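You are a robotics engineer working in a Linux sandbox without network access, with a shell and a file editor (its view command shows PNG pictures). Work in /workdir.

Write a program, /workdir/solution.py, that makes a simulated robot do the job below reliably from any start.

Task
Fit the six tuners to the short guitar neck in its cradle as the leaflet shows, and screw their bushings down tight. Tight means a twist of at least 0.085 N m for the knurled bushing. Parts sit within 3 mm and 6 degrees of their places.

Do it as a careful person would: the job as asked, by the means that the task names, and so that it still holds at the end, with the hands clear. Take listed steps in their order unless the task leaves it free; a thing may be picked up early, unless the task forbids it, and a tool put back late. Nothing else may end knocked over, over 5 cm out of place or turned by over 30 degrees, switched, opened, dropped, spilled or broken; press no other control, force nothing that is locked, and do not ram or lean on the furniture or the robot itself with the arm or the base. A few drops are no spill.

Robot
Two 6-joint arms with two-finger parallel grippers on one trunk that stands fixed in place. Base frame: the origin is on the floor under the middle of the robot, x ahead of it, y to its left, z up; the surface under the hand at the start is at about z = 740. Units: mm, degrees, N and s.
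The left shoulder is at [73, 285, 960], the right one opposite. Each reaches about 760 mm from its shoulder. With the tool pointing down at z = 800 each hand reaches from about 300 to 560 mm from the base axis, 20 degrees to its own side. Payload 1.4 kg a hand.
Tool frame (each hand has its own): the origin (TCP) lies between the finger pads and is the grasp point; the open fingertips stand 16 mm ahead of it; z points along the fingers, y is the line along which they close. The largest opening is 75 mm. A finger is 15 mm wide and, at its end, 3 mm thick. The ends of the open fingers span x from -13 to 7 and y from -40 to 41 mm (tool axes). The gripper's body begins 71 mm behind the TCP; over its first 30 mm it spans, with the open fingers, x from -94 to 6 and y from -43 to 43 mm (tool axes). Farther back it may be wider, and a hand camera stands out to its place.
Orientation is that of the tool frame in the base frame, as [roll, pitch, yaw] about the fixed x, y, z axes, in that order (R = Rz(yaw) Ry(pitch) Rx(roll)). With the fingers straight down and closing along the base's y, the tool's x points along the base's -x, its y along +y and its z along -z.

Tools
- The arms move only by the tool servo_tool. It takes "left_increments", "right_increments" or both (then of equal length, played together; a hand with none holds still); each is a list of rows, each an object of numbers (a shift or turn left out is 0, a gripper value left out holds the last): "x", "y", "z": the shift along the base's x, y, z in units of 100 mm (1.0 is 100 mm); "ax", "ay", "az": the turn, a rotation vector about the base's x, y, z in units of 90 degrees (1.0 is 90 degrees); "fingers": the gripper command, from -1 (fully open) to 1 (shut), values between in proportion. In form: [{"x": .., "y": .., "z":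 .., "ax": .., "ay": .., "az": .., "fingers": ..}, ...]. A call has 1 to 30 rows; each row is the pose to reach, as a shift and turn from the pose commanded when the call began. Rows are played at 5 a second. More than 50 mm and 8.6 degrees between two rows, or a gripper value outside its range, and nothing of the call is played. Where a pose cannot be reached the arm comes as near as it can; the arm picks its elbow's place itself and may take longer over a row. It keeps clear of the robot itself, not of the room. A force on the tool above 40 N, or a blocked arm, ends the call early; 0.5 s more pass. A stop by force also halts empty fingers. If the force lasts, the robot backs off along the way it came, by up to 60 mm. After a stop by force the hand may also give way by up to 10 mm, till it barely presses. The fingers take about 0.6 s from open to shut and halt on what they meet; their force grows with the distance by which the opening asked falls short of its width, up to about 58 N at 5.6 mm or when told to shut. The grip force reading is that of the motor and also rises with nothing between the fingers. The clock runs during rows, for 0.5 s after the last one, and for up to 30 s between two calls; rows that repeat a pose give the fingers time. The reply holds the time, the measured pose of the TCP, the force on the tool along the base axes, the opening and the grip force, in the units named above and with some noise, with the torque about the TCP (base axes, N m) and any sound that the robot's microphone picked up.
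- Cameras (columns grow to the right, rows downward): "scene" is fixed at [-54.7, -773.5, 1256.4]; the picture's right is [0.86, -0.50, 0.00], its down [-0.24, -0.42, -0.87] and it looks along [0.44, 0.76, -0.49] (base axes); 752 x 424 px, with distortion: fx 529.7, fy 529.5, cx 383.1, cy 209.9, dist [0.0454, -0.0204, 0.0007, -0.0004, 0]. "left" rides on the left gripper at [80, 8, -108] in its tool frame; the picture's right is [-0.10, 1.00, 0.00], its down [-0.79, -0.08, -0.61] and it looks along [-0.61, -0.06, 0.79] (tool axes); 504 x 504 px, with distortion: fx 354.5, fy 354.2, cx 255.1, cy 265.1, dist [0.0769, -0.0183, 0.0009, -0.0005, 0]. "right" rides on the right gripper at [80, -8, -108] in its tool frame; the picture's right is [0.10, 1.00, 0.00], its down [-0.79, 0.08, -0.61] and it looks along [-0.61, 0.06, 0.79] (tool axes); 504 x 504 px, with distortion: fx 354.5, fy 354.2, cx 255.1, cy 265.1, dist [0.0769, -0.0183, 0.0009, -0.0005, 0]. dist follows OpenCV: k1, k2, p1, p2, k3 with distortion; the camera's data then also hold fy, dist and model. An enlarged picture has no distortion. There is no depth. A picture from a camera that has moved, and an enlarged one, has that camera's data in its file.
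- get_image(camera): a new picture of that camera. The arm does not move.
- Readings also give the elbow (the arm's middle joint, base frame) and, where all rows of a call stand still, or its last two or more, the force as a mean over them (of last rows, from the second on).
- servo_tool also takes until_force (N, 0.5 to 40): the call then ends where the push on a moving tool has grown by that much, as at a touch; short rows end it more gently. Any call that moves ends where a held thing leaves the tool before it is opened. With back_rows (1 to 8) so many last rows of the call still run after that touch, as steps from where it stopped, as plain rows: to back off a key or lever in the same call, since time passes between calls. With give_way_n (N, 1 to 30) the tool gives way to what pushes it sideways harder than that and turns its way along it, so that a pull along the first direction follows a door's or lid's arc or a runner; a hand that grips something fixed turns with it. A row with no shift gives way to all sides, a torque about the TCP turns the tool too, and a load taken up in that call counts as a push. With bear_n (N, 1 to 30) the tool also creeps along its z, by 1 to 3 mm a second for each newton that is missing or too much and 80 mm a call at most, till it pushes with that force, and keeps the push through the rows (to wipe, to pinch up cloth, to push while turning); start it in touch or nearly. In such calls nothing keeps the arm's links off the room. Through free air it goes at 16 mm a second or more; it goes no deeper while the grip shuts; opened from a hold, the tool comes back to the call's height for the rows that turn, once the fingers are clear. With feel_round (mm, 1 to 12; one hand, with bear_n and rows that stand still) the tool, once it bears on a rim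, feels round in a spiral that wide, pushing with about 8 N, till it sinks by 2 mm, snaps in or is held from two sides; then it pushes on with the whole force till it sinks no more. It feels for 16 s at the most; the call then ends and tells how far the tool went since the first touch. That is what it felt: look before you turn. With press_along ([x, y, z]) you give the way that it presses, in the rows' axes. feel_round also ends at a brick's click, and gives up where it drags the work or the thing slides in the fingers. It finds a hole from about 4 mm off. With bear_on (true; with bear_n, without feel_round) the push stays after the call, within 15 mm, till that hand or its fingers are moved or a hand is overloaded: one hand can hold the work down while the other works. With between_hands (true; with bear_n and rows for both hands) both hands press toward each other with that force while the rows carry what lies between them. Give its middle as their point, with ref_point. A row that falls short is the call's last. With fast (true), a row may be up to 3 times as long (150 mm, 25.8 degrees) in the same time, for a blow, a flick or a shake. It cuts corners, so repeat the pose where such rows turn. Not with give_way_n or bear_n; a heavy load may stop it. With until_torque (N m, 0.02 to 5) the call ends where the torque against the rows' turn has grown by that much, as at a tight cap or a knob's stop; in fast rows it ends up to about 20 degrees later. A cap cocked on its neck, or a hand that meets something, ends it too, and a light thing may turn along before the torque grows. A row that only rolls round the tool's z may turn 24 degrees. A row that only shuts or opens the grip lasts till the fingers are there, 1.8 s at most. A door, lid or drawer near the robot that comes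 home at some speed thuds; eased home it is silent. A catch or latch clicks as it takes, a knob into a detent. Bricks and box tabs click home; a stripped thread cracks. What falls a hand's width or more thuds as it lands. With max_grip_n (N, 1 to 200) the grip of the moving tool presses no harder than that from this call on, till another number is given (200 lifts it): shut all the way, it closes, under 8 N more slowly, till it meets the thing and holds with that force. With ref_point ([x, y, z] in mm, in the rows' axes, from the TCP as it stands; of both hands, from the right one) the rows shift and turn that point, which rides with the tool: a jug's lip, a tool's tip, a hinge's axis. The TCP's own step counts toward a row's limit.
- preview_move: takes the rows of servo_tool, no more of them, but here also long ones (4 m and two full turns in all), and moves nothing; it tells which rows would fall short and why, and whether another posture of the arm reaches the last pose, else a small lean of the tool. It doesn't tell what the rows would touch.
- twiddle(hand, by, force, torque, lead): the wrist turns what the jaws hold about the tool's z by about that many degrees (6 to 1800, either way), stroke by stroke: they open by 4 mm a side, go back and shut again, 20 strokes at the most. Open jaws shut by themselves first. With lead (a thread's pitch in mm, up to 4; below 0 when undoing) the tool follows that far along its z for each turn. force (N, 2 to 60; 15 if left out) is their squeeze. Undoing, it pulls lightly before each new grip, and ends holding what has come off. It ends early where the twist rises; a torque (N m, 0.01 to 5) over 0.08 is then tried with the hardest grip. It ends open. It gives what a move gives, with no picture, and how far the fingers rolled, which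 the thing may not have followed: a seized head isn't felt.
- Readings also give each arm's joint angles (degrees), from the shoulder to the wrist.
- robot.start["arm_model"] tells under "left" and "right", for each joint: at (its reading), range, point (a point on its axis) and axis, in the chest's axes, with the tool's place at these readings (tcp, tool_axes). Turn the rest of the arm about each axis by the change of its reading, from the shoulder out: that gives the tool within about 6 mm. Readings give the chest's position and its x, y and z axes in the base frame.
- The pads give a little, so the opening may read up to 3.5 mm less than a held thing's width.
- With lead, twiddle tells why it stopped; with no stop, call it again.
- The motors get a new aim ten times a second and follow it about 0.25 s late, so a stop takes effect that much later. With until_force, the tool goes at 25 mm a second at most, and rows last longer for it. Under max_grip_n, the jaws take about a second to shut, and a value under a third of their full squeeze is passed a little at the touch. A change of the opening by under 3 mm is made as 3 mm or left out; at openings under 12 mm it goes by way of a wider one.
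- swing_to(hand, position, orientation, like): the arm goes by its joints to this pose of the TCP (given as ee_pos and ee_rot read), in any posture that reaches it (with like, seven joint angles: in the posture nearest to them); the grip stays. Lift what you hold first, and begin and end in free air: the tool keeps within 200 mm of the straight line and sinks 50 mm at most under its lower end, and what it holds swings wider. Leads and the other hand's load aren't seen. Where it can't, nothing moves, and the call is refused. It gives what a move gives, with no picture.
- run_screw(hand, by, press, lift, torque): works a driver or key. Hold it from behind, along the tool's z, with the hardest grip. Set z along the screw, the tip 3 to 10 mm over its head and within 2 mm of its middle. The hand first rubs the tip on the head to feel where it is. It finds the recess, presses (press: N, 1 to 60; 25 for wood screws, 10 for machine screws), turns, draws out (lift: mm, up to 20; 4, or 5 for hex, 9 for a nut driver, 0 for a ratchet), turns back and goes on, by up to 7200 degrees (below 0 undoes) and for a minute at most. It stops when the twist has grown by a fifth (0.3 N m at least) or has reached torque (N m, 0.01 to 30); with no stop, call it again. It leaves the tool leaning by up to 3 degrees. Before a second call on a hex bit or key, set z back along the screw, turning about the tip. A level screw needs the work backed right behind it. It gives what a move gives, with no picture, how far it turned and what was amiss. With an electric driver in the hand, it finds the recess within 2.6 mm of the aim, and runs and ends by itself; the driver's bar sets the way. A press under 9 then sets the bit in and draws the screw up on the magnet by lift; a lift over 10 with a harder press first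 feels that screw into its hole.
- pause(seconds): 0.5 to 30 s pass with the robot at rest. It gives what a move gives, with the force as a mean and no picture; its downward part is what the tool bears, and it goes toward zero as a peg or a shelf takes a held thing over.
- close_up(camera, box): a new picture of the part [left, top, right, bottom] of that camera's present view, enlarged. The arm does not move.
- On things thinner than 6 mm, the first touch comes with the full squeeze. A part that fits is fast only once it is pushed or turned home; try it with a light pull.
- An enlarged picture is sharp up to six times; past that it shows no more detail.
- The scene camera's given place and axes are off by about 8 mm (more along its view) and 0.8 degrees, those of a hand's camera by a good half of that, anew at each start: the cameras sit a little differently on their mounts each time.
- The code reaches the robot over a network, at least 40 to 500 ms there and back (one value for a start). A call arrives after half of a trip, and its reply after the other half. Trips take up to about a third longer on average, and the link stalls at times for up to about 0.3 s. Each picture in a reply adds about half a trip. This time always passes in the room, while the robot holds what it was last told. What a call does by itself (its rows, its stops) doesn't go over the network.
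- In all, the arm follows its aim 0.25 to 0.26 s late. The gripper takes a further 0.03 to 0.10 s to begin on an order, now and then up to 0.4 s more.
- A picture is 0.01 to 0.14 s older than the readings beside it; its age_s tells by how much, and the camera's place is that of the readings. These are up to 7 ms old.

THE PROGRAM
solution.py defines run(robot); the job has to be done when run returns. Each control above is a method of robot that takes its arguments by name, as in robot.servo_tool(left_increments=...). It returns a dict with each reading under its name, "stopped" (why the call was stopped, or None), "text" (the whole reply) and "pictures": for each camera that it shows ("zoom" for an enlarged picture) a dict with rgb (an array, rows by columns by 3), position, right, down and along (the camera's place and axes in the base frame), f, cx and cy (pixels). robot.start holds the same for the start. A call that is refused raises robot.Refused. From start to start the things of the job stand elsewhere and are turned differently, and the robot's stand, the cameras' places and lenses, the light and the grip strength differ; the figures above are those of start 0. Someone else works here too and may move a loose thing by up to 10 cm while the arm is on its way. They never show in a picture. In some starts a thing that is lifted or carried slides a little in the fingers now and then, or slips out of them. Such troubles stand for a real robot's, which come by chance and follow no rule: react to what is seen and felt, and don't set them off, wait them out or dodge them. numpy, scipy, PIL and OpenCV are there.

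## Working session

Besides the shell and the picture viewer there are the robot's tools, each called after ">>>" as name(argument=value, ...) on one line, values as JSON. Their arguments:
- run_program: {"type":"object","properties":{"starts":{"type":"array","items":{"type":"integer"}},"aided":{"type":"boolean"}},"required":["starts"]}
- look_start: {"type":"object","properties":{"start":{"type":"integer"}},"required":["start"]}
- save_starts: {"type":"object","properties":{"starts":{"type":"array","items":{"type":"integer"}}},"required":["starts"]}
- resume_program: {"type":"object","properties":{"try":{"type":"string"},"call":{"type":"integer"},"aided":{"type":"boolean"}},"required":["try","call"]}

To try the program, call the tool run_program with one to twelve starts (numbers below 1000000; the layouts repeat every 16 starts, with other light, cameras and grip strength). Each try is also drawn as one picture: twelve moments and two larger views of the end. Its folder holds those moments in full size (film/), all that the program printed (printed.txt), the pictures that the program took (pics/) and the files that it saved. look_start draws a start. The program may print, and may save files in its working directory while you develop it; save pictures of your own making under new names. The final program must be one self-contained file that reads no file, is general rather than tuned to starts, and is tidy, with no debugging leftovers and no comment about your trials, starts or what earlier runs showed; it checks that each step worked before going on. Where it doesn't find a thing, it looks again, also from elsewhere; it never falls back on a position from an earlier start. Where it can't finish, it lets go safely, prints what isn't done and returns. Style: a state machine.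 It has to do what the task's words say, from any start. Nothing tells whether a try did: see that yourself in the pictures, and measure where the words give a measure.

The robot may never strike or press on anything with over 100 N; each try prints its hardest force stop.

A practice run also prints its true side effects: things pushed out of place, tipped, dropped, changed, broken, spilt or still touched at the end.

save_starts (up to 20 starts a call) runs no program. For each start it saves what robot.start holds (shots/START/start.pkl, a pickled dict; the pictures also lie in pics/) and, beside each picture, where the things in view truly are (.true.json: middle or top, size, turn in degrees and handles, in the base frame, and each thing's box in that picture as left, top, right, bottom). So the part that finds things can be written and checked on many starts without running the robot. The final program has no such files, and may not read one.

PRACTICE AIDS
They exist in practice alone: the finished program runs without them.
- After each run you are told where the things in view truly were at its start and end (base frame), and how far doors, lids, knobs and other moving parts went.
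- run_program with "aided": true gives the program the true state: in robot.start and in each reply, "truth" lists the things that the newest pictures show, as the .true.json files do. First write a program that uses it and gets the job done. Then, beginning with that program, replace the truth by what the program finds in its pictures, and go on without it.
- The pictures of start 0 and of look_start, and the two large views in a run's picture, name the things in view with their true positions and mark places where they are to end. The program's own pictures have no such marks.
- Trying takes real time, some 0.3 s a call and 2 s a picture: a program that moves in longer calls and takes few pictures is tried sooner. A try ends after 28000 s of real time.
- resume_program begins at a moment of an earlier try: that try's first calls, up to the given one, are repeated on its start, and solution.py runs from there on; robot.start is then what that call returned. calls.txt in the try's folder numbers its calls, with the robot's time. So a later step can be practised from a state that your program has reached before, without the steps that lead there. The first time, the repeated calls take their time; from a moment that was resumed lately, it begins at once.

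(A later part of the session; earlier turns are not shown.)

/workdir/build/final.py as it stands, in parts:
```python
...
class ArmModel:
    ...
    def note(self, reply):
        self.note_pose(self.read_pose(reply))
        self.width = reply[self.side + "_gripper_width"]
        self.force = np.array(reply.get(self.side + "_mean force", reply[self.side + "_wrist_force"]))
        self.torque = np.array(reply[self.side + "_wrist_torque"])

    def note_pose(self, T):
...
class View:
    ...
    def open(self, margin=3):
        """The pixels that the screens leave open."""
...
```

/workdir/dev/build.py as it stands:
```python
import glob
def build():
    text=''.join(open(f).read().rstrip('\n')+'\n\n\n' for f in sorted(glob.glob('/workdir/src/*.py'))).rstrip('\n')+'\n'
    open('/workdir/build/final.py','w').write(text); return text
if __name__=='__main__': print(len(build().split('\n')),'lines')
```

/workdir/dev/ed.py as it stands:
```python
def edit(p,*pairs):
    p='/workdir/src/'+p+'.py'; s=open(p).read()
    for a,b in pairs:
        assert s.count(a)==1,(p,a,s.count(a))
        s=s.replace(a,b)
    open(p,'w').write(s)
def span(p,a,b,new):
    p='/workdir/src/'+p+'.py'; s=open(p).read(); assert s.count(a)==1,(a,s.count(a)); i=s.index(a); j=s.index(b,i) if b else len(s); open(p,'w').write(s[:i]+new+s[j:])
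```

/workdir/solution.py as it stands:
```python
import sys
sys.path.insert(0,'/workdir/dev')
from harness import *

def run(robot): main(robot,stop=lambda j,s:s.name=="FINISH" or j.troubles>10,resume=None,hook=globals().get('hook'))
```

```bash
cd /workdir; cat dev/harness.py | head -80; python3 - <<'EOF'
import ast,builtins,re
src=open('/workdir/build/final.py').read()
t=ast.parse(src)
defs=set(); 
for n in ast.walk(t):
    if isinstance(n,(ast.FunctionDef,ast.ClassDef)): defs.add(n.name)
    if isinstance(n,ast.Name) and isinstance(n.ctx,ast.Store): defs.add(n.id)
    if isinstance(n,ast.arg): defs.add(n.arg)
    if isinstance(n,ast.alias): defs.add((n.asname or n.name).split('.')[0])
    if isinstance(n,ast.ExceptHandler) and n.name: defs.add(n.name)
used={n.id for n in ast.walk(t) if isinstance(n,ast.Name) and isinstance(n.ctx,ast.Load)}
attrs={n.attr for n in ast.walk(t) if isinstance(n,ast.Attribute) and isinstance(n.ctx,ast.Load)}
print('undefined',used-defs-set(dir(builtins)))
print('unused',sorted(defs-used-attrs))
st={n.attr for n in ast.walk(t) if isinstance(n,ast.Attribute) and isinstance(n.ctx,ast.Store)}
print('attrs stored, never read',st-attrs)
EOF
```

```text
"""runs the built program with logging; STOP=callable(job,state) ends early; resumes from pickles"""
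from dv import *
import traceback,io,glob,builtins
LOG=None; VIEWS=[]; SPY=None
def log(*a):
    LOG.write(' '.join(str(x) for x in a)+'\n'); LOG.flush()
def short(t): return '%s%s y%d t%d'%(t['name'].split()[-1][:4],[int(c) for c in t['centre']],t.get('yaw',0),t.get('tilt',0))
def near(p,n=1):
    T=[t for t in SPY.truth if 'centre' in t and any(k in t['name'] for k in('sealed','knurled','guitar neck'))]
    return ' '.join(short(t) for t in sorted(T,key=lambda t:length(np.subtract(t['centre'],p)))[:n])
def P(T): return '%s t%.1f b%.0f'%(T[:3,3].round(1),tilt(T),bearing(T[:3,0]))
def wrap(cls,name,after=None,before=None):
    f=getattr(cls,name)
    def g(*a,**k):
        b=before(*a,**k) if before else None
        r=f(*a,**k)
        if after: after(r,b,*a,**k)
        return r
    setattr(cls,name,g)
NAMES={id(getattr(F,n)):n for n in 'TUNER BUSHING CRADLE NECK BOARD POST LEAFLET'.split()}
class Pick(pickle.Pickler):
    def persistent_id(s,o):
        if isinstance(o,Spy): return 'robot'
        return GLOBALS.get(id(o))
class Unpick(pickle.Unpickler):
    def persistent_load(s,k): return SPY if k=='robot' else eval(k,vars(F))
GLOBALS={id(eval(k,vars(F))):k for k in [n for n,v in vars(F).items() if isinstance(v,(Shape,Kind,Grip))]+['%s.grips[%d]'%(k,i) for k in('TUNERS','BUSHINGS') for i in range(len(getattr(F,k).grips))]}
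def install():
    def say(*a):
        log('PRINT',*a); builtins.print(*a); e=sys.exc_info()[1]
        if e is not None and not isinstance(e,Trouble): log(traceback.format_exc())
    F.print=say
    import dv; dv.print=log
    def looked(v,b,arm,point=None,size=None):
        v.n=len(VIEWS); v.rec=dict(pack(v),call=SPY.n,truth=[t for t in SPY.truth if 'centre' in t],point=point,size=size,fits=[]); v.rec.pop('png'); v.rec['pic']=SPY.npic; VIEWS.append(v.rec)
        cv2.imwrite('v%04d.jpg'%v.n,v.rgb[...,::-1],[cv2.IMWRITE_JPEG_QUALITY,95])
    wrap(Arm,'look',looked)
    def fitted(r,b,shape,T,views,*a,**k):
        for v in views: v.rec['fits'].append((NAMES.get(id(shape)),r.pose,r.support,[(GLOBALS.get(id(t.shape)),t.pose.copy()) for t in v.screens[1:]]))
    wrap(F,'fit',fitted)
    last=lambda:'v%d '%(len(VIEWS)-1)+' '.join('%s%.2f'%(k[0],max(f[2] for f in VIEWS[-1]['fits'] if f[0]==k)) for k in dict.fromkeys(f[0] for f in VIEWS[-1]['fits']) if k)
    wrap(Scene,'examine',lambda r,b,s,arm,p,lv:log('  examine',p.round(),last(),'->',(s.parts[-1].kind.name+' '+P(s.parts[-1].pose)+' | '+near(s.parts[-1].middle)) if len(s.dismissed)==b else 'nothing'),lambda s,*a:len(s.dismissed))
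    wrap(Scene,'take_stock',lambda r,b,s,arm,*a:log('  stock v%d'%r.n,arm.side,'parts',len(s.parts),'dropped',[p.middle.round() for p in b if p not in s.parts]),lambda s,*a:list(s.parts))
    wrap(Scene,'sight',lambda r,b,s,p,arm:log('  sight',r,last(),P(p.pose),'moved',gap(b,p.pose)[:3].round(1),'|',near(p.middle)),lambda s,p,arm:p.pose)
    wrap(Scene,'track',lambda r,b,s,t,v,*a,**k:(not r or v.rec['size']) and log('  track',NAMES[id(t.shape)],r,last(),P(t.pose),'moved',gap(b,t.pose).round(1)),lambda s,t,*a,**k:t.pose)
    wrap(Scene,'track_fretboard',lambda r,b,s,v:log('  fretboard',r,last(),P(s.neck.pose),'moved',gap(b,s.neck.pose).round(1),'|',near(s.neck.middle if 0 else apply(s.neck.pose,[0,217,0]))),lambda s,v:s.neck.pose)
    wrap(Scene,'local',lambda r,b,s,t,v:log('    local',last(),gap(t.pose,r@t.pose).round(1)))
    wrap(Scene,'check_tuner',lambda r,b,s,p,v:log('  check_tuner',r,gap(s.pocket(b),p.pose).round(1),'|',near(p.middle)),lambda s,p,v:p.place)
    wrap(Scene,'check_bushing',lambda r,b,s,p,v:log('  check_bushing',r if r is None else round(r,2),last(),P(p.pose),'|',near(p.middle)))
    wrap(Scene,'find_large_things',lambda r,b,s,v:log('  large',[t and P(t.pose) for t in(s.neck,s.board,s.leaflet)]))
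    wrap(Job,'study_hold',lambda r,b,j,v,*a:log('  hold',last(),'w%.1f'%j.hold.arm.width,'offset',j.hold.offset[:3,3].round(1),'change',gap(b,j.hold.offset).round(1),'at',P(j.hold.thing.pose),'|',near(j.hold.thing.middle)),lambda j,*a:j.hold.offset)
    wrap(Job,'sink',lambda r,b,j,m,d,u:log('  sink',d,r,'lag',gap(raised(m,-d)@inv(j.hold.offset),j.hold.arm.tool())[:3].round(1),'F',j.hold.arm.force,'before %.1f'%u),lambda j,*a:j.hold.arm.force[2])
    wrap(Job,'take',lambda r,b,j,c,*a:log('  took w%.1f'%c.arm.width,SPY.stamp()),lambda j,c,*a:log('  take cost %.1f'%c.cost,c.arm.side,'w',c.grip.width,P(c.tool),'q',c.arm.joints(c.tool).round()))
    wrap(Route,'destination',lambda r,b,s,h:log('  destination',P(r),'q',h.arm.joints(r@inv(h.offset)).round()))
    wrap(Arm,'grip',lambda r,b,a,o,**k:VERBOSE and log('    grip',o,'w%.1f'%a.width,'err',gap(a.goal,a.tool())[:3].round(1),'F',a.force))
    wrap(Arm,'follow',lambda r,b,a,p,*x,**k:k.get('free',True) or log('    turn',r,'q6 %.0f lag %.2f'%(a.q[5],(a.aim-a.q)[5]),'err',gap(a.goal,a.tool())[:3].round(1),'F',a.force,'M',a.torque))
    for nm in('line','creep'): wrap(Arm,nm,lambda r,b,a,T,*x,nm=nm,**k:VERBOSE>1 and log('      ',nm,r,'by',gap(b,T)[:3].round(1),'err',gap(T,a.tool()).round(1),'F',a.force),lambda a,*x,**k:a.tool())
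    wrap(F,'strokes',lambda r,b,*a:log('  strokes',r[0].side,len(r[1])*5,'lean %.0f'%(180-tilt(r[1][0])),'q3min %.0f'%r[0].joints(r[1])[:,2].min()))
VERBOSE=0
def main(robot,stop=None,resume=None,hook=None):
    global LOG,SPY
    LOG=open('log.txt','w'); SPY=Spy(robot); install(); state=State.CALIBRATE
    if resume:
        if not isinstance(resume,str):
            def off(f):
                j,_=Unpick(open(f,'rb')).load(); return sum(length(forward(a.side,a.q)[:3,3]-robot.start[a.side+'_ee_pos']) for a in j.arms)
            resume=min(resume,key=off); log('resume',resume,off(resume))
        job,name=Unpick(open(resume,'rb')).load(); state=State[name]; SPY.n=int(resume.split('_')[-1][:-4])
    else: job=Job(SPY)
    os.makedirs('states',exist_ok=True)
    class Stop(BaseException): pass
    for st in State:
        def before(j,*a,st=st):
            if st is not State.DECIDE:
                log('==',st.name,SPY.stamp()); Pick(open('states/%s_%d.pkl'%(st.name,SPY.n),'wb')).dump((j,st.name))
                if stop and stop(j,st): raise Stop
        wrap(Job,st.value,None,before)
    if hook: state=hook(job,state) or state
    try: job.run(state)
    except Stop: pass
undefined set()
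unused ['_', 'carry', 'decide', 'draw_near', 'fetch', 'inspect', 'lay_neck', 'lift_neck_off', 'recover', 'screw', 'seat_tuner', 'set_bushing', 'survey']
attrs stored, never read {'torque'}
```

```bash
cd /workdir/dev; python3 - <<'EOF'
from ed import *
edit('2_arm',("""        self.torque = np.array(reply[self.side + "_wrist_torque"])\n""",""))
s=open('harness.py').read().replace(",'M',a.torque","")
open('harness.py','w').write(s)
EOF
cd ..; python3 dev/build.py; cp build/final.py solution.py; python3 -c "import solution; print('ok')"; rm -rf tmp/src_060; cp -r src tmp/src_060; md5sum solution.py; df -h /workdir | tail -1
```

```text
2297 lines
ok
cde660822b39167a59399b81cf01c830  solution.py
/dev/vda        252G   60G   22G  74% /
```

>>> run_program(starts=[208,209,210,212,213,214,215,216,218,219,221,222], aided=false)

```text
start 208: the program ran to its end; ended at 1803 s after 877 calls; force stops 0; side effects: none; picture: runs/060_start208/film.png
truly, at the start (base frame, mm): short guitar neck middle [472.0, 124.0, 753.0], turned -88.0 degrees; sealed tuner middle [332.0, -445.0, 760.0], turned -9.0 degrees; sealed tuner middle [625.0, -275.0, 760.0], turned -54.0 degrees; sealed tuner middle [337.0, -310.0, 769.0], turned 180.0 degrees; sealed tuner middle [397.0, -320.0, 769.0], turned -163.0 degrees; sealed tuner middle [207.0, -170.0, 760.0], turned -8.0 degrees; sealed tuner middle [526.0, -226.0, 760.0], turned -2.0 degrees; knurled bushing middle [215.0, -1.0, 746.0], turned -2.0 degrees; knurled bushing middle [347.0, -204.0, 746.0], turned 155.0 degrees; knurled bushing middle [331.0, -257.0, 755.0], turned -41.0 degrees; knurled bushing middle [396.0, -188.0, 746.0], turned -160.0 degrees; knurled bushing middle [525.0, -289.0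, 746.0], turned -42.0 degrees; neck cradle middle [317.0, 120.0, 765.0], turned -90.0 degrees; tuner board middle [357.0, -285.0, 749.0], turned -90.0 degrees; tuner leaflet middle [663.0, -21.0, 873.0], turned -93.0 degrees; red patch lead middle [439.0, -567.0, 743.0]
truly, at the end (base frame, mm): short guitar neck middle [318.0, 113.0, 790.0], turned -90.0 degrees; sealed tuner middle [279.0, -146.0, 785.0], turned 86.0 degrees; sealed tuner middle [279.0, -62.0, 785.0], turned 87.0 degrees; sealed tuner middle [357.0, -105.0, 785.0], turned -94.0 degrees; sealed tuner middle [357.0, -147.0, 785.0], turned -93.0 degrees; sealed tuner middle [357.0, -63.0, 785.0], turned -94.0 degrees; sealed tuner middle [279.0, -103.0, 785.0], turned 86.0 degrees; knurled bushing middle [294.0, -104.0, 792.0], turned -6.0 degrees; knurled bushing middle [342.0, -62.0, 792.0], turned 28.0 degrees; knurled bushing middle [294.0, -62.0, 792.0], turned -40.0 degrees; knurled bushing middle [294.0, -146.0, 792.0], turned -18.0 degrees; knurled bushing middle [342.0, -146.0, 792.0], turned -156.0 degrees; knurled bushing middle [342.0, -104.0, 792.0], turned 25.0 degrees; red patch lead middle [439.0, -567.0, 743.0]; shipping box right front ear middle [268.0, 719.0, 741.0], turned to -0.0 degrees (shut 90.0, open 0.0); red plug middle [419.0, -650.0, 746.0], turned 90.0 degrees
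truly, parts that move: shipping box right front ear turns from 90 (shut) to 0 (open) degrees: -0 at the start, -0 to -0 on the way, -0 at the end; shipping box right side turns from 90 (shut) to 0 (open) degrees: 0 at the start, 0 to 0 on the way, 0 at the end
All six tuners are fitted and their bushings are tight.

start 209: the program ran to its end; ended at 3548 s after 976 calls; force stops 0; side effects: none; picture: runs/060_start209/film.png
truly, at the start (base frame, mm): short guitar neck middle [478.0, 216.0, 753.0], turned -91.0 degrees; sealed tuner middle [272.0, -192.0, 769.0], turned 171.0 degrees; sealed tuner middle [189.0, 12.0, 760.0], turned 29.0 degrees; sealed tuner middle [337.0, -210.0, 769.0], turned 180.0 degrees; sealed tuner middle [398.0, -228.0, 769.0], turned 106.0 degrees; sealed tuner middle [287.0, -312.0, 760.0], turned 85.0 degrees; sealed tuner middle [499.0, -135.0, 760.0], turned 16.0 degrees; knurled bushing middle [204.0, -252.0, 746.0], turned -144.0 degrees; knurled bushing middle [465.0, -302.0, 746.0], turned 110.0 degrees; knurled bushing middle [340.0, -163.0, 755.0], turned -79.0 degrees; knurled bushing middle [423.0, -161.0, 755.0], turned -30.0 degrees; knurled bushing middle [393.0, -74.0, 746.0], turned 38.0 degrees; knurled bushing middle [521.0, -220.0, 746.0], turned 137.0 degrees; neck cradle middle [317.0, 220.0, 765.0], turned -90.0 degrees; tuner board middle [357.0, -185.0, 749.0], turned -90.0 degrees; tuner leaflet middle [683.0, 40.0, 873.0], turned -104.0 degrees
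truly, at the end (base frame, mm): short guitar neck middle [478.0, 216.0, 753.0], turned -91.0 degrees; sealed tuner middle [272.0, -192.0, 769.0], turned 171.0 degrees; sealed tuner middle [189.0, 12.0, 760.0], turned 29.0 degrees; sealed tuner middle [356.0, -47.0, 785.0], turned -90.0 degrees; sealed tuner middle [278.0, -47.0, 785.0], turned 89.0 degrees; sealed tuner middle [287.0, -312.0, 760.0], turned 85.0 degrees; sealed tuner middle [499.0, -135.0, 760.0], turned 16.0 degrees; knurled bushing middle [204.0, -252.0, 746.0], turned -144.0 degrees; knurled bushing middle [465.0, -302.0, 746.0], turned 110.0 degrees; knurled bushing middle [340.0, -163.0, 755.0], turned -79.0 degrees; knurled bushing middle [423.0, -161.0, 755.0], turned -31.0 degrees; knurled bushing middle [393.0, -74.0, 746.0], turned 38.0 degrees; knurled bushing middle [521.0, -220.0, 746.0], turned 137.0 degrees; red plug middle [419.0, -550.0, 746.0], turned 90.0 degrees; red patch lead middle [439.0, -467.0, 743.0]; red plug middle [459.0, -550.0, 746.0], turned 86.0 degrees
truly, parts that move: shipping box right front ear turns from 90 (shut) to 0 (open) degrees: -0 at the start, -0 to -0 on the way, -0 at the end; shipping box right lid wing turns from 90 (shut) to 0 (open) degrees: 0 at the start, 0 to 0 on the way, 0 at the end; shipping box right back ear turns from 90 (shut) to 0 (open) degrees: 0 at the start, 0 to 0 on the way, 0 at the end
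Trouble in SEAT_TUNER: the tuner has slid in the fingers
Trouble in DRAW_NEAR: there is no way to take a tuner
Trouble in DRAW_NEAR: there is no way to take a tuner
Trouble in DRAW_NEAR: there is no way to take a tuner
Not done: 5 tuners not in their pockets, 1 neck not in its seat, 6 bushings not screwed tight

start 210: the program ran to its end; ended at 2107 s after 991 calls; force stops 0; side effects: none; picture: runs/060_start210/film.png
truly, at the start (base frame, mm): short guitar neck middle [571.0, 246.0, 753.0], turned -90.0 degrees; sealed tuner middle [328.0, 1.0, 760.0], turned -58.0 degrees; sealed tuner middle [499.0, 8.0, 760.0], turned 18.0 degrees; sealed tuner middle [430.0, -172.0, 769.0], turned -51.0 degrees; sealed tuner middle [477.0, -160.0, 769.0], turned 180.0 degrees; sealed tuner middle [434.0, -239.0, 760.0], turned 115.0 degrees; sealed tuner middle [628.0, -176.0, 760.0], turned 150.0 degrees; knurled bushing middle [480.0, -290.0, 746.0], turned 42.0 degrees; knurled bushing middle [531.0, -143.0, 755.0], turned 155.0 degrees; knurled bushing middle [447.0, -100.0, 755.0], turned -135.0 degrees; knurled bushing middle [483.0, -77.0, 755.0], turned -129.0 degrees; knurled bushing middle [526.0, -80.0, 755.0], turned 157.0 degrees; knurled bushing middle [620.0, -97.0, 746.0], turned -178.0 degrees; neck cradle middle [417.0, 270.0, 765.0], turned -90.0 degrees; red plug middle [519.0, -500.0, 746.0], turned 90.0 degrees; red patch lead middle [539.0, -417.0, 743.0]
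truly, at the end (base frame, mm): short guitar neck middle [417.0, 262.0, 790.0], turned -90.0 degrees; sealed tuner middle [378.0, 88.0, 785.0], turned 86.0 degrees; sealed tuner middle [455.0, 44.0, 785.0], turned -94.0 degrees; sealed tuner middle [455.0, 2.0, 785.0], turned -94.0 degrees; sealed tuner middle [377.0, 46.0, 785.0], turned 86.0 degrees; sealed tuner middle [378.0, 4.0, 785.0], turned 86.0 degrees; sealed tuner middle [455.0, 86.0, 785.0], turned -94.0 degrees; knurled bushing middle [440.0, 3.0, 792.0], turned -135.0 degrees; knurled bushing middle [392.0, 45.0, 792.0], turned 177.0 degrees; knurled bushing middle [392.0, 3.0, 792.0], turned 73.0 degrees; knurled bushing middle [440.0, 45.0, 792.0], turned -145.0 degrees; knurled bushing middle [393.0, 87.0, 792.0], turned 167.0 degrees; knurled bushing middle [440.0, 87.0, 792.0], turned 77.0 degrees; red plug middle [519.0, -500.0, 746.0], turned 90.0 degrees; neck cradle middle [417.0, 270.0, 765.0], turned -90.0 degrees; red patch lead middle [539.0, -417.0, 743.0]
All six tuners are fitted and their bushings are tight.

start 212: the program ran to its end; ended at 2223 s after 1103 calls; force stops 0; side effects: none; picture: runs/060_start212/film.png
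truly, at the start (base frame, mm): short guitar neck middle [473.0, 209.0, 753.0], turned -95.0 degrees; sealed tuner middle [298.0, -286.0, 749.0], turned 47.0 degrees; sealed tuner middle [199.0, -193.0, 760.0], turned -3.0 degrees; sealed tuner middle [337.0, -210.0, 769.0], turned 180.0 degrees; sealed tuner middle [377.0, -210.0, 769.0], turned 180.0 degrees; sealed tuner middle [347.0, -293.0, 760.0], turned 38.0 degrees; sealed tuner middle [442.0, -146.0, 769.0], turned 128.0 degrees; knurled bushing middle [241.0, 75.0, 746.0], turned 135.0 degrees; knurled bushing middle [603.0, -213.0, 746.0], turned 156.0 degrees; knurled bushing middle [337.0, -149.0, 755.0], turned 90.0 degrees; knurled bushing middle [368.0, -110.0, 746.0], turned 100.0 degrees; knurled bushing middle [368.0, -152.0, 755.0], turned -157.0 degrees; knurled bushing middle [532.0, -130.0, 746.0], turned 79.0 degrees; tuner board middle [357.0, -185.0, 749.0], turned -90.0 degrees; neck cradle middle [317.0, 220.0, 765.0], turned -90.0 degrees; red patch lead middle [439.0, -467.0, 743.0]
truly, at the end (base frame, mm): short guitar neck middle [316.0, 211.0, 790.0], turned -90.0 degrees; sealed tuner middle [356.0, 35.0, 785.0], turned -94.0 degrees; sealed tuner middle [356.0, -7.0, 785.0], turned -94.0 degrees; sealed tuner middle [356.0, -48.0, 785.0], turned -93.0 degrees; sealed tuner middle [278.0, -47.0, 785.0], turned 86.0 degrees; sealed tuner middle [279.0, -5.0, 785.0], turned 86.0 degrees; sealed tuner middle [278.0, 37.0, 785.0], turned 87.0 degrees; knurled bushing middle [293.0, 36.0, 792.0], turned 112.0 degrees; knurled bushing middle [341.0, -6.0, 792.0], turned 172.0 degrees; knurled bushing middle [293.0, -48.0, 792.0], turned 23.0 degrees; knurled bushing middle [341.0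, -48.0, 792.0], turned 91.0 degrees; knurled bushing middle [294.0, -6.0, 792.0], turned 166.0 degrees; knurled bushing middle [341.0, 36.0, 792.0], turned 56.0 degrees; red plug middle [419.0, -550.0, 746.0], turned 90.0 degrees; red patch lead middle [439.0, -467.0, 743.0]; red plug middle [459.0, -550.0, 746.0], turned 86.0 degrees
Trouble in INSPECT: the neck does not lie in its seat
Trouble in INSPECT: the neck does not lie in its seat
Trouble in FETCH: the jaws closed on 0 mm instead of 13
All six tuners are fitted and their bushings are tight.

start 213: the program ran to its end; ended at 4629 s after 1916 calls; force stops 0; side effects: none; picture: runs/060_start213/film.png
truly, at the start (base frame, mm): short guitar neck middle [569.0, 258.0, 753.0], turned -84.0 degrees; sealed tuner middle [393.0, -269.0, 760.0], turned -50.0 degrees; sealed tuner middle [300.0, 1.0, 760.0], turned 115.0 degrees; sealed tuner middle [437.0, -160.0, 769.0], turned -180.0 degrees; sealed tuner middle [477.0, -160.0, 769.0], turned -180.0 degrees; sealed tuner middle [376.0, -171.0, 769.0], turned -81.0 degrees; sealed tuner middle [602.0, -109.0, 762.0], turned -141.0 degrees; knurled bushing middle [315.0, 229.0, 746.0], turned 96.0 degrees; knurled bushing middle [708.0, -85.0, 746.0], turned 16.0 degrees; knurled bushing middle [465.0, -50.0, 746.0], turned -29.0 degrees; knurled bushing middle [428.0, -106.0, 755.0], turned -134.0 degrees; knurled bushing middle [504.0, -96.0, 755.0], turned 169.0 degrees; knurled bushing middle [614.0, -162.0, 746.0], turned -65.0 degrees; tuner board middle [457.0, -135.0, 749.0], turned -90.0 degrees; neck cradle middle [417.0, 270.0, 765.0], turned -90.0 degrees; red patch lead middle [539.0, -417.0, 743.0]
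truly, at the end (base frame, mm): short guitar neck middle [416.0, 262.0, 790.0], turned -90.0 degrees; sealed tuner middle [456.0, 86.0, 785.0], turned -90.0 degrees; sealed tuner middle [378.0, 44.0, 785.0], turned 90.0 degrees; sealed tuner middle [456.0, 3.0, 785.0], turned -90.0 degrees; sealed tuner middle [378.0, 2.0, 785.0], turned 90.0 degrees; sealed tuner middle [456.0, 45.0, 785.0], turned -90.0 degrees; sealed tuner middle [378.0, 87.0, 785.0], turned 90.0 degrees; knurled bushing middle [294.0, -27.0, 747.0], turned 28.0 degrees; knurled bushing middle [393.0, 87.0, 798.0], turned -148.0 degrees; knurled bushing middle [441.0, 3.0, 798.0], turned -29.0 degrees; knurled bushing middle [393.0, 2.0, 798.0], turned -103.0 degrees; knurled bushing middle [393.0, 44.0, 798.0], turned 154.0 degrees; knurled bushing middle [441.0, 44.0, 798.0], turned -48.0 degrees; red plug middle [519.0, -500.0, 746.0], turned 90.0 degrees; neck cradle middle [417.0, 270.0, 765.0], turned -90.0 degrees; carton middle [417.0, 760.0, 750.0], turned 0.0 degrees
Not done: 6 bushings not screwed tight

start 214: the program ran to its end; ended at 2617 s after 1455 calls; force stops 0; side effects: none; picture: runs/060_start214/film.png
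truly, at the start (base frame, mm): short guitar neck middle [529.0, 351.0, 753.0], turned -89.0 degrees; sealed tuner middle [380.0, -188.0, 760.0], turned 0.0 degrees; sealed tuner middle [501.0, -220.0, 760.0], turned -54.0 degrees; sealed tuner middle [437.0, -110.0, 769.0], turned -180.0 degrees; sealed tuner middle [477.0, -110.0, 769.0], turned -180.0 degrees; sealed tuner middle [292.0, -34.0, 760.0], turned 164.0 degrees; sealed tuner middle [579.0, -97.0, 769.0], turned -4.0 degrees; knurled bushing middle [314.0, 131.0, 746.0], turned 90.0 degrees; knurled bushing middle [623.0, 30.0, 746.0], turned -147.0 degrees; knurled bushing middle [525.0, 14.0, 746.0], turned 43.0 degrees; knurled bushing middle [477.0, -49.0, 755.0], turned 90.0 degrees; knurled bushing middle [517.0, -49.0, 755.0], turned 90.0 degrees; knurled bushing middle [607.0, -25.0, 746.0], turned -175.0 degrees; neck cradle middle [417.0, 320.0, 765.0], turned -90.0 degrees; red plug middle [519.0, -450.0, 746.0], turned 90.0 degrees; red patch lead middle [539.0, -366.0, 743.0]
truly, at the end (base frame, mm): short guitar neck middle [418.0, 311.0, 790.0], turned -90.0 degrees; sealed tuner middle [378.0, 53.0, 785.0], turned 86.0 degrees; sealed tuner middle [456.0, 51.0, 785.0], turned -94.0 degrees; sealed tuner middle [378.0, 95.0, 785.0], turned 86.0 degrees; sealed tuner middle [378.0, 137.0, 785.0], turned 86.0 degrees; sealed tuner middle [456.0, 136.0, 785.0], turned -91.0 degrees; sealed tuner middle [456.0, 94.0, 785.0], turned -94.0 degrees; knurled bushing middle [393.0, 52.0, 792.0], turned -26.0 degrees; knurled bushing middle [441.0, 136.0, 792.0], turned -155.0 degrees; knurled bushing middle [441.0, 53.0, 792.0], turned 64.0 degrees; knurled bushing middle [393.0, 94.0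, 792.0], turned 109.0 degrees; knurled bushing middle [441.0, 95.0, 792.0], turned 175.0 degrees; knurled bushing middle [393.0, 136.0, 792.0], turned -108.0 degrees; neck cradle middle [417.0, 319.0, 765.0], turned -90.0 degrees; red plug middle [519.0, -450.0, 746.0], turned 90.0 degrees; red plug middle [559.0, -450.0, 746.0], turned 86.0 degrees
Trouble in FETCH: there is no clear way for the right arm
Trouble in SCREW: the jaws missed the bushing's head
All six tuners are fitted and their bushings are tight.

start 215: the program ran to its end; ended at 1604 s after 876 calls; force stops 0; side effects: none; picture: runs/060_start215/film.png
truly, at the start (base frame, mm): short guitar neck middle [472.0, 176.0, 753.0], turned -92.0 degrees; sealed tuner middle [454.0, -398.0, 760.0], turned -105.0 degrees; sealed tuner middle [227.0, -181.0, 764.0], turned -40.0 degrees; sealed tuner middle [316.0, -268.0, 769.0], turned 39.0 degrees; sealed tuner middle [377.0, -260.0, 769.0], turned 180.0 degrees; sealed tuner middle [395.0, -355.0, 760.0], turned 180.0 degrees; sealed tuner middle [471.0, -258.0, 769.0], turned 93.0 degrees; knurled bushing middle [580.0, -339.0, 746.0], turned -162.0 degrees; knurled bushing middle [197.0, -245.0, 746.0], turned -14.0 degrees; knurled bushing middle [337.0, -199.0, 755.0], turned 90.0 degrees; knurled bushing middle [377.0, -199.0, 755.0], turned 90.0 degrees; knurled bushing middle [410.0, -240.0, 755.0], turned -99.0 degrees; knurled bushing middle [506.0, -212.0, 746.0], turned -178.0 degrees; neck cradle middle [317.0, 170.0, 765.0], turned -90.0 degrees; tuner board middle [357.0, -235.0, 749.0], turned -90.0 degrees; red patch lead middle [439.0, -517.0, 743.0]
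truly, at the end (base frame, mm): short guitar neck middle [316.0, 162.0, 790.0], turned -90.0 degrees; sealed tuner middle [356.0, -98.0, 785.0], turned -93.0 degrees; sealed tuner middle [278.0, -12.0, 785.0], turned 86.0 degrees; sealed tuner middle [278.0, -96.0, 785.0], turned 86.0 degrees; sealed tuner middle [356.0, -56.0, 785.0], turned -93.0 degrees; sealed tuner middle [356.0, -14.0, 785.0], turned -94.0 degrees; sealed tuner middle [278.0, -54.0, 785.0], turned 86.0 degrees; knurled bushing middle [341.0, -13.0, 792.0], turned -83.0 degrees; knurled bushing middle [293.0, -97.0, 792.0], turned 40.0 degrees; knurled bushing middle [341.0, -55.0, 792.0], turned 81.0 degrees; knurled bushing middle [293.0, -13.0, 792.0], turned 91.0 degrees; knurled bushing middle [341.0, -97.0, 792.0], turned -139.0 degrees; knurled bushing middle [293.0, -55.0, 792.0], turned 65.0 degrees; red patch lead middle [439.0, -517.0, 743.0]; red plug middle [419.0, -600.0, 746.0], turned 90.0 degrees; red plug middle [459.0, -600.0, 746.0], turned 86.0 degrees
All six tuners are fitted and their bushings are tight.

start 216: the program ran to its end; ended at 1544 s after 850 calls; force stops 0; side effects: none; picture: runs/060_start216/film.png
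truly, at the start (base frame, mm): short guitar neck middle [523.0, 279.0, 753.0], turned -96.0 degrees; sealed tuner middle [238.0, -4.0, 760.0], turned 7.0 degrees; sealed tuner middle [350.0, -266.0, 760.0], turned 27.0 degrees; sealed tuner middle [387.0, -160.0, 769.0], turned 180.0 degrees; sealed tuner middle [424.0, -161.0, 769.0], turned 1.0 degrees; sealed tuner middle [543.0, -242.0, 760.0], turned 177.0 degrees; sealed tuner middle [573.0, -101.0, 760.0], turned -137.0 degrees; knurled bushing middle [292.0, 38.0, 746.0], turned -161.0 degrees; knurled bushing middle [234.0, -142.0, 746.0], turned 26.0 degrees; knurled bushing middle [408.0, -56.0, 746.0], turned 122.0 degrees; knurled bushing middle [459.0, -107.0, 755.0], turned 142.0 degrees; knurled bushing middle [378.0, -108.0, 755.0], turned -79.0 degrees; knurled bushing middle [506.0, -56.0, 746.0], turned -77.0 degrees; tuner board middle [407.0, -135.0, 749.0], turned -90.0 degrees; neck cradle middle [367.0, 270.0, 765.0], turned -90.0 degrees; red patch lead middle [489.0, -417.0, 743.0]
truly, at the end (base frame, mm): short guitar neck middle [367.0, 262.0, 790.0], turned -90.0 degrees; sealed tuner middle [329.0, 87.0, 785.0], turned 87.0 degrees; sealed tuner middle [329.0, 45.0, 785.0], turned 89.0 degrees; sealed tuner middle [407.0, 44.0, 785.0], turned -94.0 degrees; sealed tuner middle [329.0, 3.0, 785.0], turned 87.0 degrees; sealed tuner middle [407.0, 2.0, 785.0], turned -94.0 degrees; sealed tuner middle [407.0, 86.0, 785.0], turned -93.0 degrees; knurled bushing middle [344.0, 87.0, 792.0], turned 145.0 degrees; knurled bushing middle [344.0, 3.0, 792.0], turned 65.0 degrees; knurled bushing middle [392.0, 87.0, 792.0], turned 54.0 degrees; knurled bushing middle [344.0, 45.0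, 792.0], turned 107.0 degrees; knurled bushing middle [392.0, 3.0, 792.0], turned -61.0 degrees; knurled bushing middle [392.0, 45.0, 792.0], turned -101.0 degrees; red plug middle [469.0, -500.0, 746.0], turned 90.0 degrees; red patch lead middle [489.0, -417.0, 743.0]; red plug middle [509.0, -500.0, 746.0], turned 86.0 degrees
All six tuners are fitted and their bushings are tight.

start 218: the program ran to its end; ended at 1940 s after 985 calls; force stops 0; side effects: none; picture: runs/060_start218/film.png
truly, at the start (base frame, mm): short guitar neck middle [469.0, 261.0, 753.0], turned -90.0 degrees; sealed tuner middle [284.0, -257.0, 760.0], turned 161.0 degrees; sealed tuner middle [432.0, -309.0, 760.0], turned 85.0 degrees; sealed tuner middle [337.0, -160.0, 769.0], turned -180.0 degrees; sealed tuner middle [377.0, -160.0, 769.0], turned -180.0 degrees; sealed tuner middle [542.0, 31.0, 760.0], turned -166.0 degrees; sealed tuner middle [496.0, -64.0, 760.0], turned 88.0 degrees; knurled bushing middle [226.0, -34.0, 746.0], turned 10.0 degrees; knurled bushing middle [437.0, -203.0, 747.0], turned 73.0 degrees; knurled bushing middle [332.0, -46.0, 747.0], turned -126.0 degrees; knurled bushing middle [399.0, -47.0, 746.0], turned 79.0 degrees; knurled bushing middle [408.0, -128.0, 755.0], turned 175.0 degrees; knurled bushing middle [513.0, -125.0, 746.0], turned 8.0 degrees; red plug middle [419.0, -500.0, 746.0], turned 90.0 degrees; red patch lead middle [439.0, -416.0, 743.0]; red plug middle [459.0, -500.0, 746.0], turned 86.0 degrees
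truly, at the end (base frame, mm): short guitar neck middle [317.0, 262.0, 790.0], turned -90.0 degrees; sealed tuner middle [279.0, 46.0, 785.0], turned 87.0 degrees; sealed tuner middle [279.0, 4.0, 785.0], turned 87.0 degrees; sealed tuner middle [279.0, 88.0, 785.0], turned 86.0 degrees; sealed tuner middle [357.0, 2.0, 785.0], turned -94.0 degrees; sealed tuner middle [357.0, 44.0, 785.0], turned -94.0 degrees; sealed tuner middle [357.0, 86.0, 785.0], turned -94.0 degrees; knurled bushing middle [294.0, 45.0, 792.0], turned 38.0 degrees; knurled bushing middle [294.0, 87.0, 792.0], turned -18.0 degrees; knurled bushing middle [342.0, 87.0, 792.0], turned 40.0 degrees; knurled bushing middle [342.0, 3.0, 792.0], turned 71.0 degrees; knurled bushing middle [342.0, 45.0, 792.0], turned 136.0 degrees; knurled bushing middle [294.0, 3.0, 792.0], turned 64.0 degrees; red plug middle [419.0, -500.0, 746.0], turned 90.0 degrees; red patch lead middle [439.0, -416.0, 743.0]; red plug middle [459.0, -500.0, 746.0], turned 86.0 degrees
All six tuners are fitted and their bushings are tight.

start 219: the program ran to its end; ended at 2188 s after 1120 calls; force stops 0; side effects: none; picture: runs/060_start219/film.png
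truly, at the start (base frame, mm): short guitar neck middle [573.0, 121.0, 753.0], turned -90.0 degrees; sealed tuner middle [586.0, -416.0, 760.0], turned -143.0 degrees; sealed tuner middle [307.0, -165.0, 760.0], turned -109.0 degrees; sealed tuner middle [437.0, -310.0, 769.0], turned 180.0 degrees; sealed tuner middle [477.0, -310.0, 769.0], turned 180.0 degrees; sealed tuner middle [431.0, -426.0, 760.0], turned -79.0 degrees; sealed tuner middle [591.0, -323.0, 763.0], turned 165.0 degrees; knurled bushing middle [450.0, -466.0, 746.0], turned 153.0 degrees; knurled bushing middle [315.0, -101.0, 746.0], turned -145.0 degrees; knurled bushing middle [424.0, -218.0, 747.0], turned -58.0 degrees; knurled bushing middle [477.0, -249.0, 755.0], turned 90.0 degrees; knurled bushing middle [517.0, -249.0, 755.0], turned 90.0 degrees; knurled bushing middle [613.0, -221.0, 746.0], turned 170.0 degrees; neck cradle middle [417.0, 120.0, 765.0], turned -90.0 degrees; red plug middle [519.0, -650.0, 746.0], turned 90.0 degrees; red patch lead middle [539.0, -567.0, 743.0]
truly, at the end (base frame, mm): short guitar neck middle [417.0, 111.0, 790.0], turned -90.0 degrees; sealed tuner middle [379.0, -105.0, 785.0], turned 86.0 degrees; sealed tuner middle [379.0, -147.0, 785.0], turned 86.0 degrees; sealed tuner middle [457.0, -106.0, 785.0], turned -94.0 degrees; sealed tuner middle [457.0, -64.0, 785.0], turned -94.0 degrees; sealed tuner middle [457.0, -148.0, 785.0], turned -94.0 degrees; sealed tuner middle [379.0, -63.0, 785.0], turned 87.0 degrees; knurled bushing middle [442.0, -147.0, 792.0], turned 96.0 degrees; knurled bushing middle [394.0, -148.0, 792.0], turned 161.0 degrees; knurled bushing middle [394.0, -106.0, 792.0], turned -84.0 degrees; knurled bushing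 middle [442.0, -105.0, 792.0], turned 54.0 degrees; knurled bushing middle [394.0, -64.0, 792.0], turned 110.0 degrees; knurled bushing middle [442.0, -63.0, 792.0], turned -134.0 degrees; carton middle [417.0, 610.0, 750.0], turned 0.0 degrees; shipping box right front ear middle [368.0, 719.0, 741.0], turned to -0.0 degrees (shut 90.0, open 0.0); tuner board middle [461.0, -283.0, 749.0], turned -91.0 degrees
truly, parts that move: shipping box right side turns from 90 (shut) to 0 (open) degrees: 0 at the start, 0 to 0 on the way, 0 at the end; shipping box right front ear turns from 90 (shut) to 0 (open) degrees: -0 at the start, -0 to -0 on the way, -0 at the end
All six tuners are fitted and their bushings are tight.

start 221: the program ran to its end; ended at 1827 s after 938 calls; force stops 0; side effects: none; picture: runs/060_start221/film.png
truly, at the start (base frame, mm): short guitar neck middle [566.0, 180.0, 753.0], turned -97.0 degrees; sealed tuner middle [367.0, -169.0, 769.0], turned 37.0 degrees; sealed tuner middle [708.0, -308.0, 760.0], turned 125.0 degrees; sealed tuner middle [437.0, -260.0, 769.0], turned -180.0 degrees; sealed tuner middle [498.0, -284.0, 769.0], turned 72.0 degrees; sealed tuner middle [328.0, -79.0, 760.0], turned 35.0 degrees; sealed tuner middle [631.0, -204.0, 760.0], turned -63.0 degrees; knurled bushing middle [759.0, -302.0, 746.0], turned -97.0 degrees; knurled bushing middle [293.0, -283.0, 746.0], turned -34.0 degrees; knurled bushing middle [492.0, -236.0, 755.0], turned -31.0 degrees; knurled bushing middle [456.0, -153.0, 746.0], turned -42.0 degrees; knurled bushing middle [517.0, -144.0, 746.0], turned -85.0 degrees; knurled bushing middle [607.0, -253.0, 746.0], turned -61.0 degrees; neck cradle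 middle [417.0, 170.0, 765.0], turned -90.0 degrees; red plug middle [519.0, -600.0, 746.0], turned 90.0 degrees; red patch lead middle [539.0, -516.0, 743.0]
truly, at the end (base frame, mm): short guitar neck middle [416.0, 161.0, 790.0], turned -90.0 degrees; sealed tuner middle [377.0, -55.0, 785.0], turned 88.0 degrees; sealed tuner middle [454.0, -56.0, 785.0], turned -94.0 degrees; sealed tuner middle [377.0, -96.0, 785.0], turned 86.0 degrees; sealed tuner middle [377.0, -12.0, 785.0], turned 85.0 degrees; sealed tuner middle [454.0, -98.0, 785.0], turned -94.0 degrees; sealed tuner middle [455.0, -14.0, 785.0], turned -94.0 degrees; knurled bushing middle [392.0, -13.0, 792.0], turned -39.0 degrees; knurled bushing middle [392.0, -56.0, 792.0], turned -104.0 degrees; knurled bushing middle [439.0, -97.0, 792.0], turned -73.0 degrees; knurled bushing middle [392.0, -98.0, 792.0], turned -60.0 degrees; knurled bushing middle [439.0, -55.0, 792.0], turned -59.0 degrees; knurled bushing middle [440.0, -13.0, 792.0], turned -54.0 degrees; carton middle [417.0, 660.0, 750.0], turned 0.0 degrees; shipping box right front ear middle [368.0, 770.0, 741.0], turned to -0.0 degrees (shut 90.0, open 0.0); red plug middle [519.0, -600.0, 746.0], turned 90.0 degrees
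truly, parts that move: shipping box right front ear turns from 90 (shut) to 0 (open) degrees: -0 at the start, -0 to -0 on the way, -0 at the end
All six tuners are fitted and their bushings are tight.

start 222: the program ran to its end; ended at 1611 s after 872 calls; force stops 0; side effects: none; picture: runs/060_start222/film.png
truly, at the start (base frame, mm): short guitar neck middle [602.0, 124.0, 753.0], turned -92.0 degrees; sealed tuner middle [291.0, -230.0, 760.0], turned -25.0 degrees; sealed tuner middle [461.0, -450.0, 760.0], turned -71.0 degrees; sealed tuner middle [437.0, -310.0, 769.0], turned 180.0 degrees; sealed tuner middle [477.0, -310.0, 769.0], turned 180.0 degrees; sealed tuner middle [716.0, -376.0, 760.0], turned -59.0 degrees; sealed tuner middle [557.0, -310.0, 769.0], turned 180.0 degrees; knurled bushing middle [527.0, -135.0, 746.0], turned -127.0 degrees; knurled bushing middle [388.0, -396.0, 746.0], turned -159.0 degrees; knurled bushing middle [437.0, -249.0, 755.0], turned 90.0 degrees; knurled bushing middle [466.0, -209.0, 746.0], turned -150.0 degrees; knurled bushing middle [510.0, -197.0, 746.0], turned -87.0 degrees; knurled bushing middle [608.0, -308.0, 746.0], turned -103.0 degrees; tuner board middle [457.0, -285.0, 749.0], turned -90.0 degrees; neck cradle middle [417.0, 120.0, 765.0], turned -90.0 degrees; red patch lead middle [539.0, -567.0, 743.0]
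truly, at the end (base frame, mm): short guitar neck middle [417.0, 111.0, 790.0], turned -90.0 degrees; sealed tuner middle [378.0, -147.0, 785.0], turned 87.0 degrees; sealed tuner middle [456.0, -149.0, 785.0], turned -95.0 degrees; sealed tuner middle [455.0, -107.0, 785.0], turned -94.0 degrees; sealed tuner middle [455.0, -65.0, 785.0], turned -94.0 degrees; sealed tuner middle [378.0, -63.0, 785.0], turned 86.0 degrees; sealed tuner middle [378.0, -105.0, 785.0], turned 86.0 degrees; knurled bushing middle [440.0, -64.0, 792.0], turned 119.0 degrees; knurled bushing middle [441.0, -148.0, 792.0], turned 27.0 degrees; knurled bushing middle [393.0, -64.0, 792.0], turned 68.0 degrees; knurled bushing middle [393.0, -148.0, 792.0], turned -138.0 degrees; knurled bushing middle [441.0, -106.0, 792.0], turned -77.0 degrees; knurled bushing middle [393.0, -106.0, 792.0], turned 145.0 degrees; carton middle [417.0, 610.0, 750.0], turned 0.0 degrees; shipping box right front ear middle [368.0, 719.0, 741.0], turned to -0.0 degrees (shut 90.0, open 0.0); tuner board middle [458.0, -285.0, 749.0], turned -90.0 degrees
truly, parts that move: shipping box right front ear turns from 90 (shut) to 0 (open) degrees: -0 at the start, -0 to -0 on the way, -0 at the end
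All six tuners are fitted and their bushings are tight.
```

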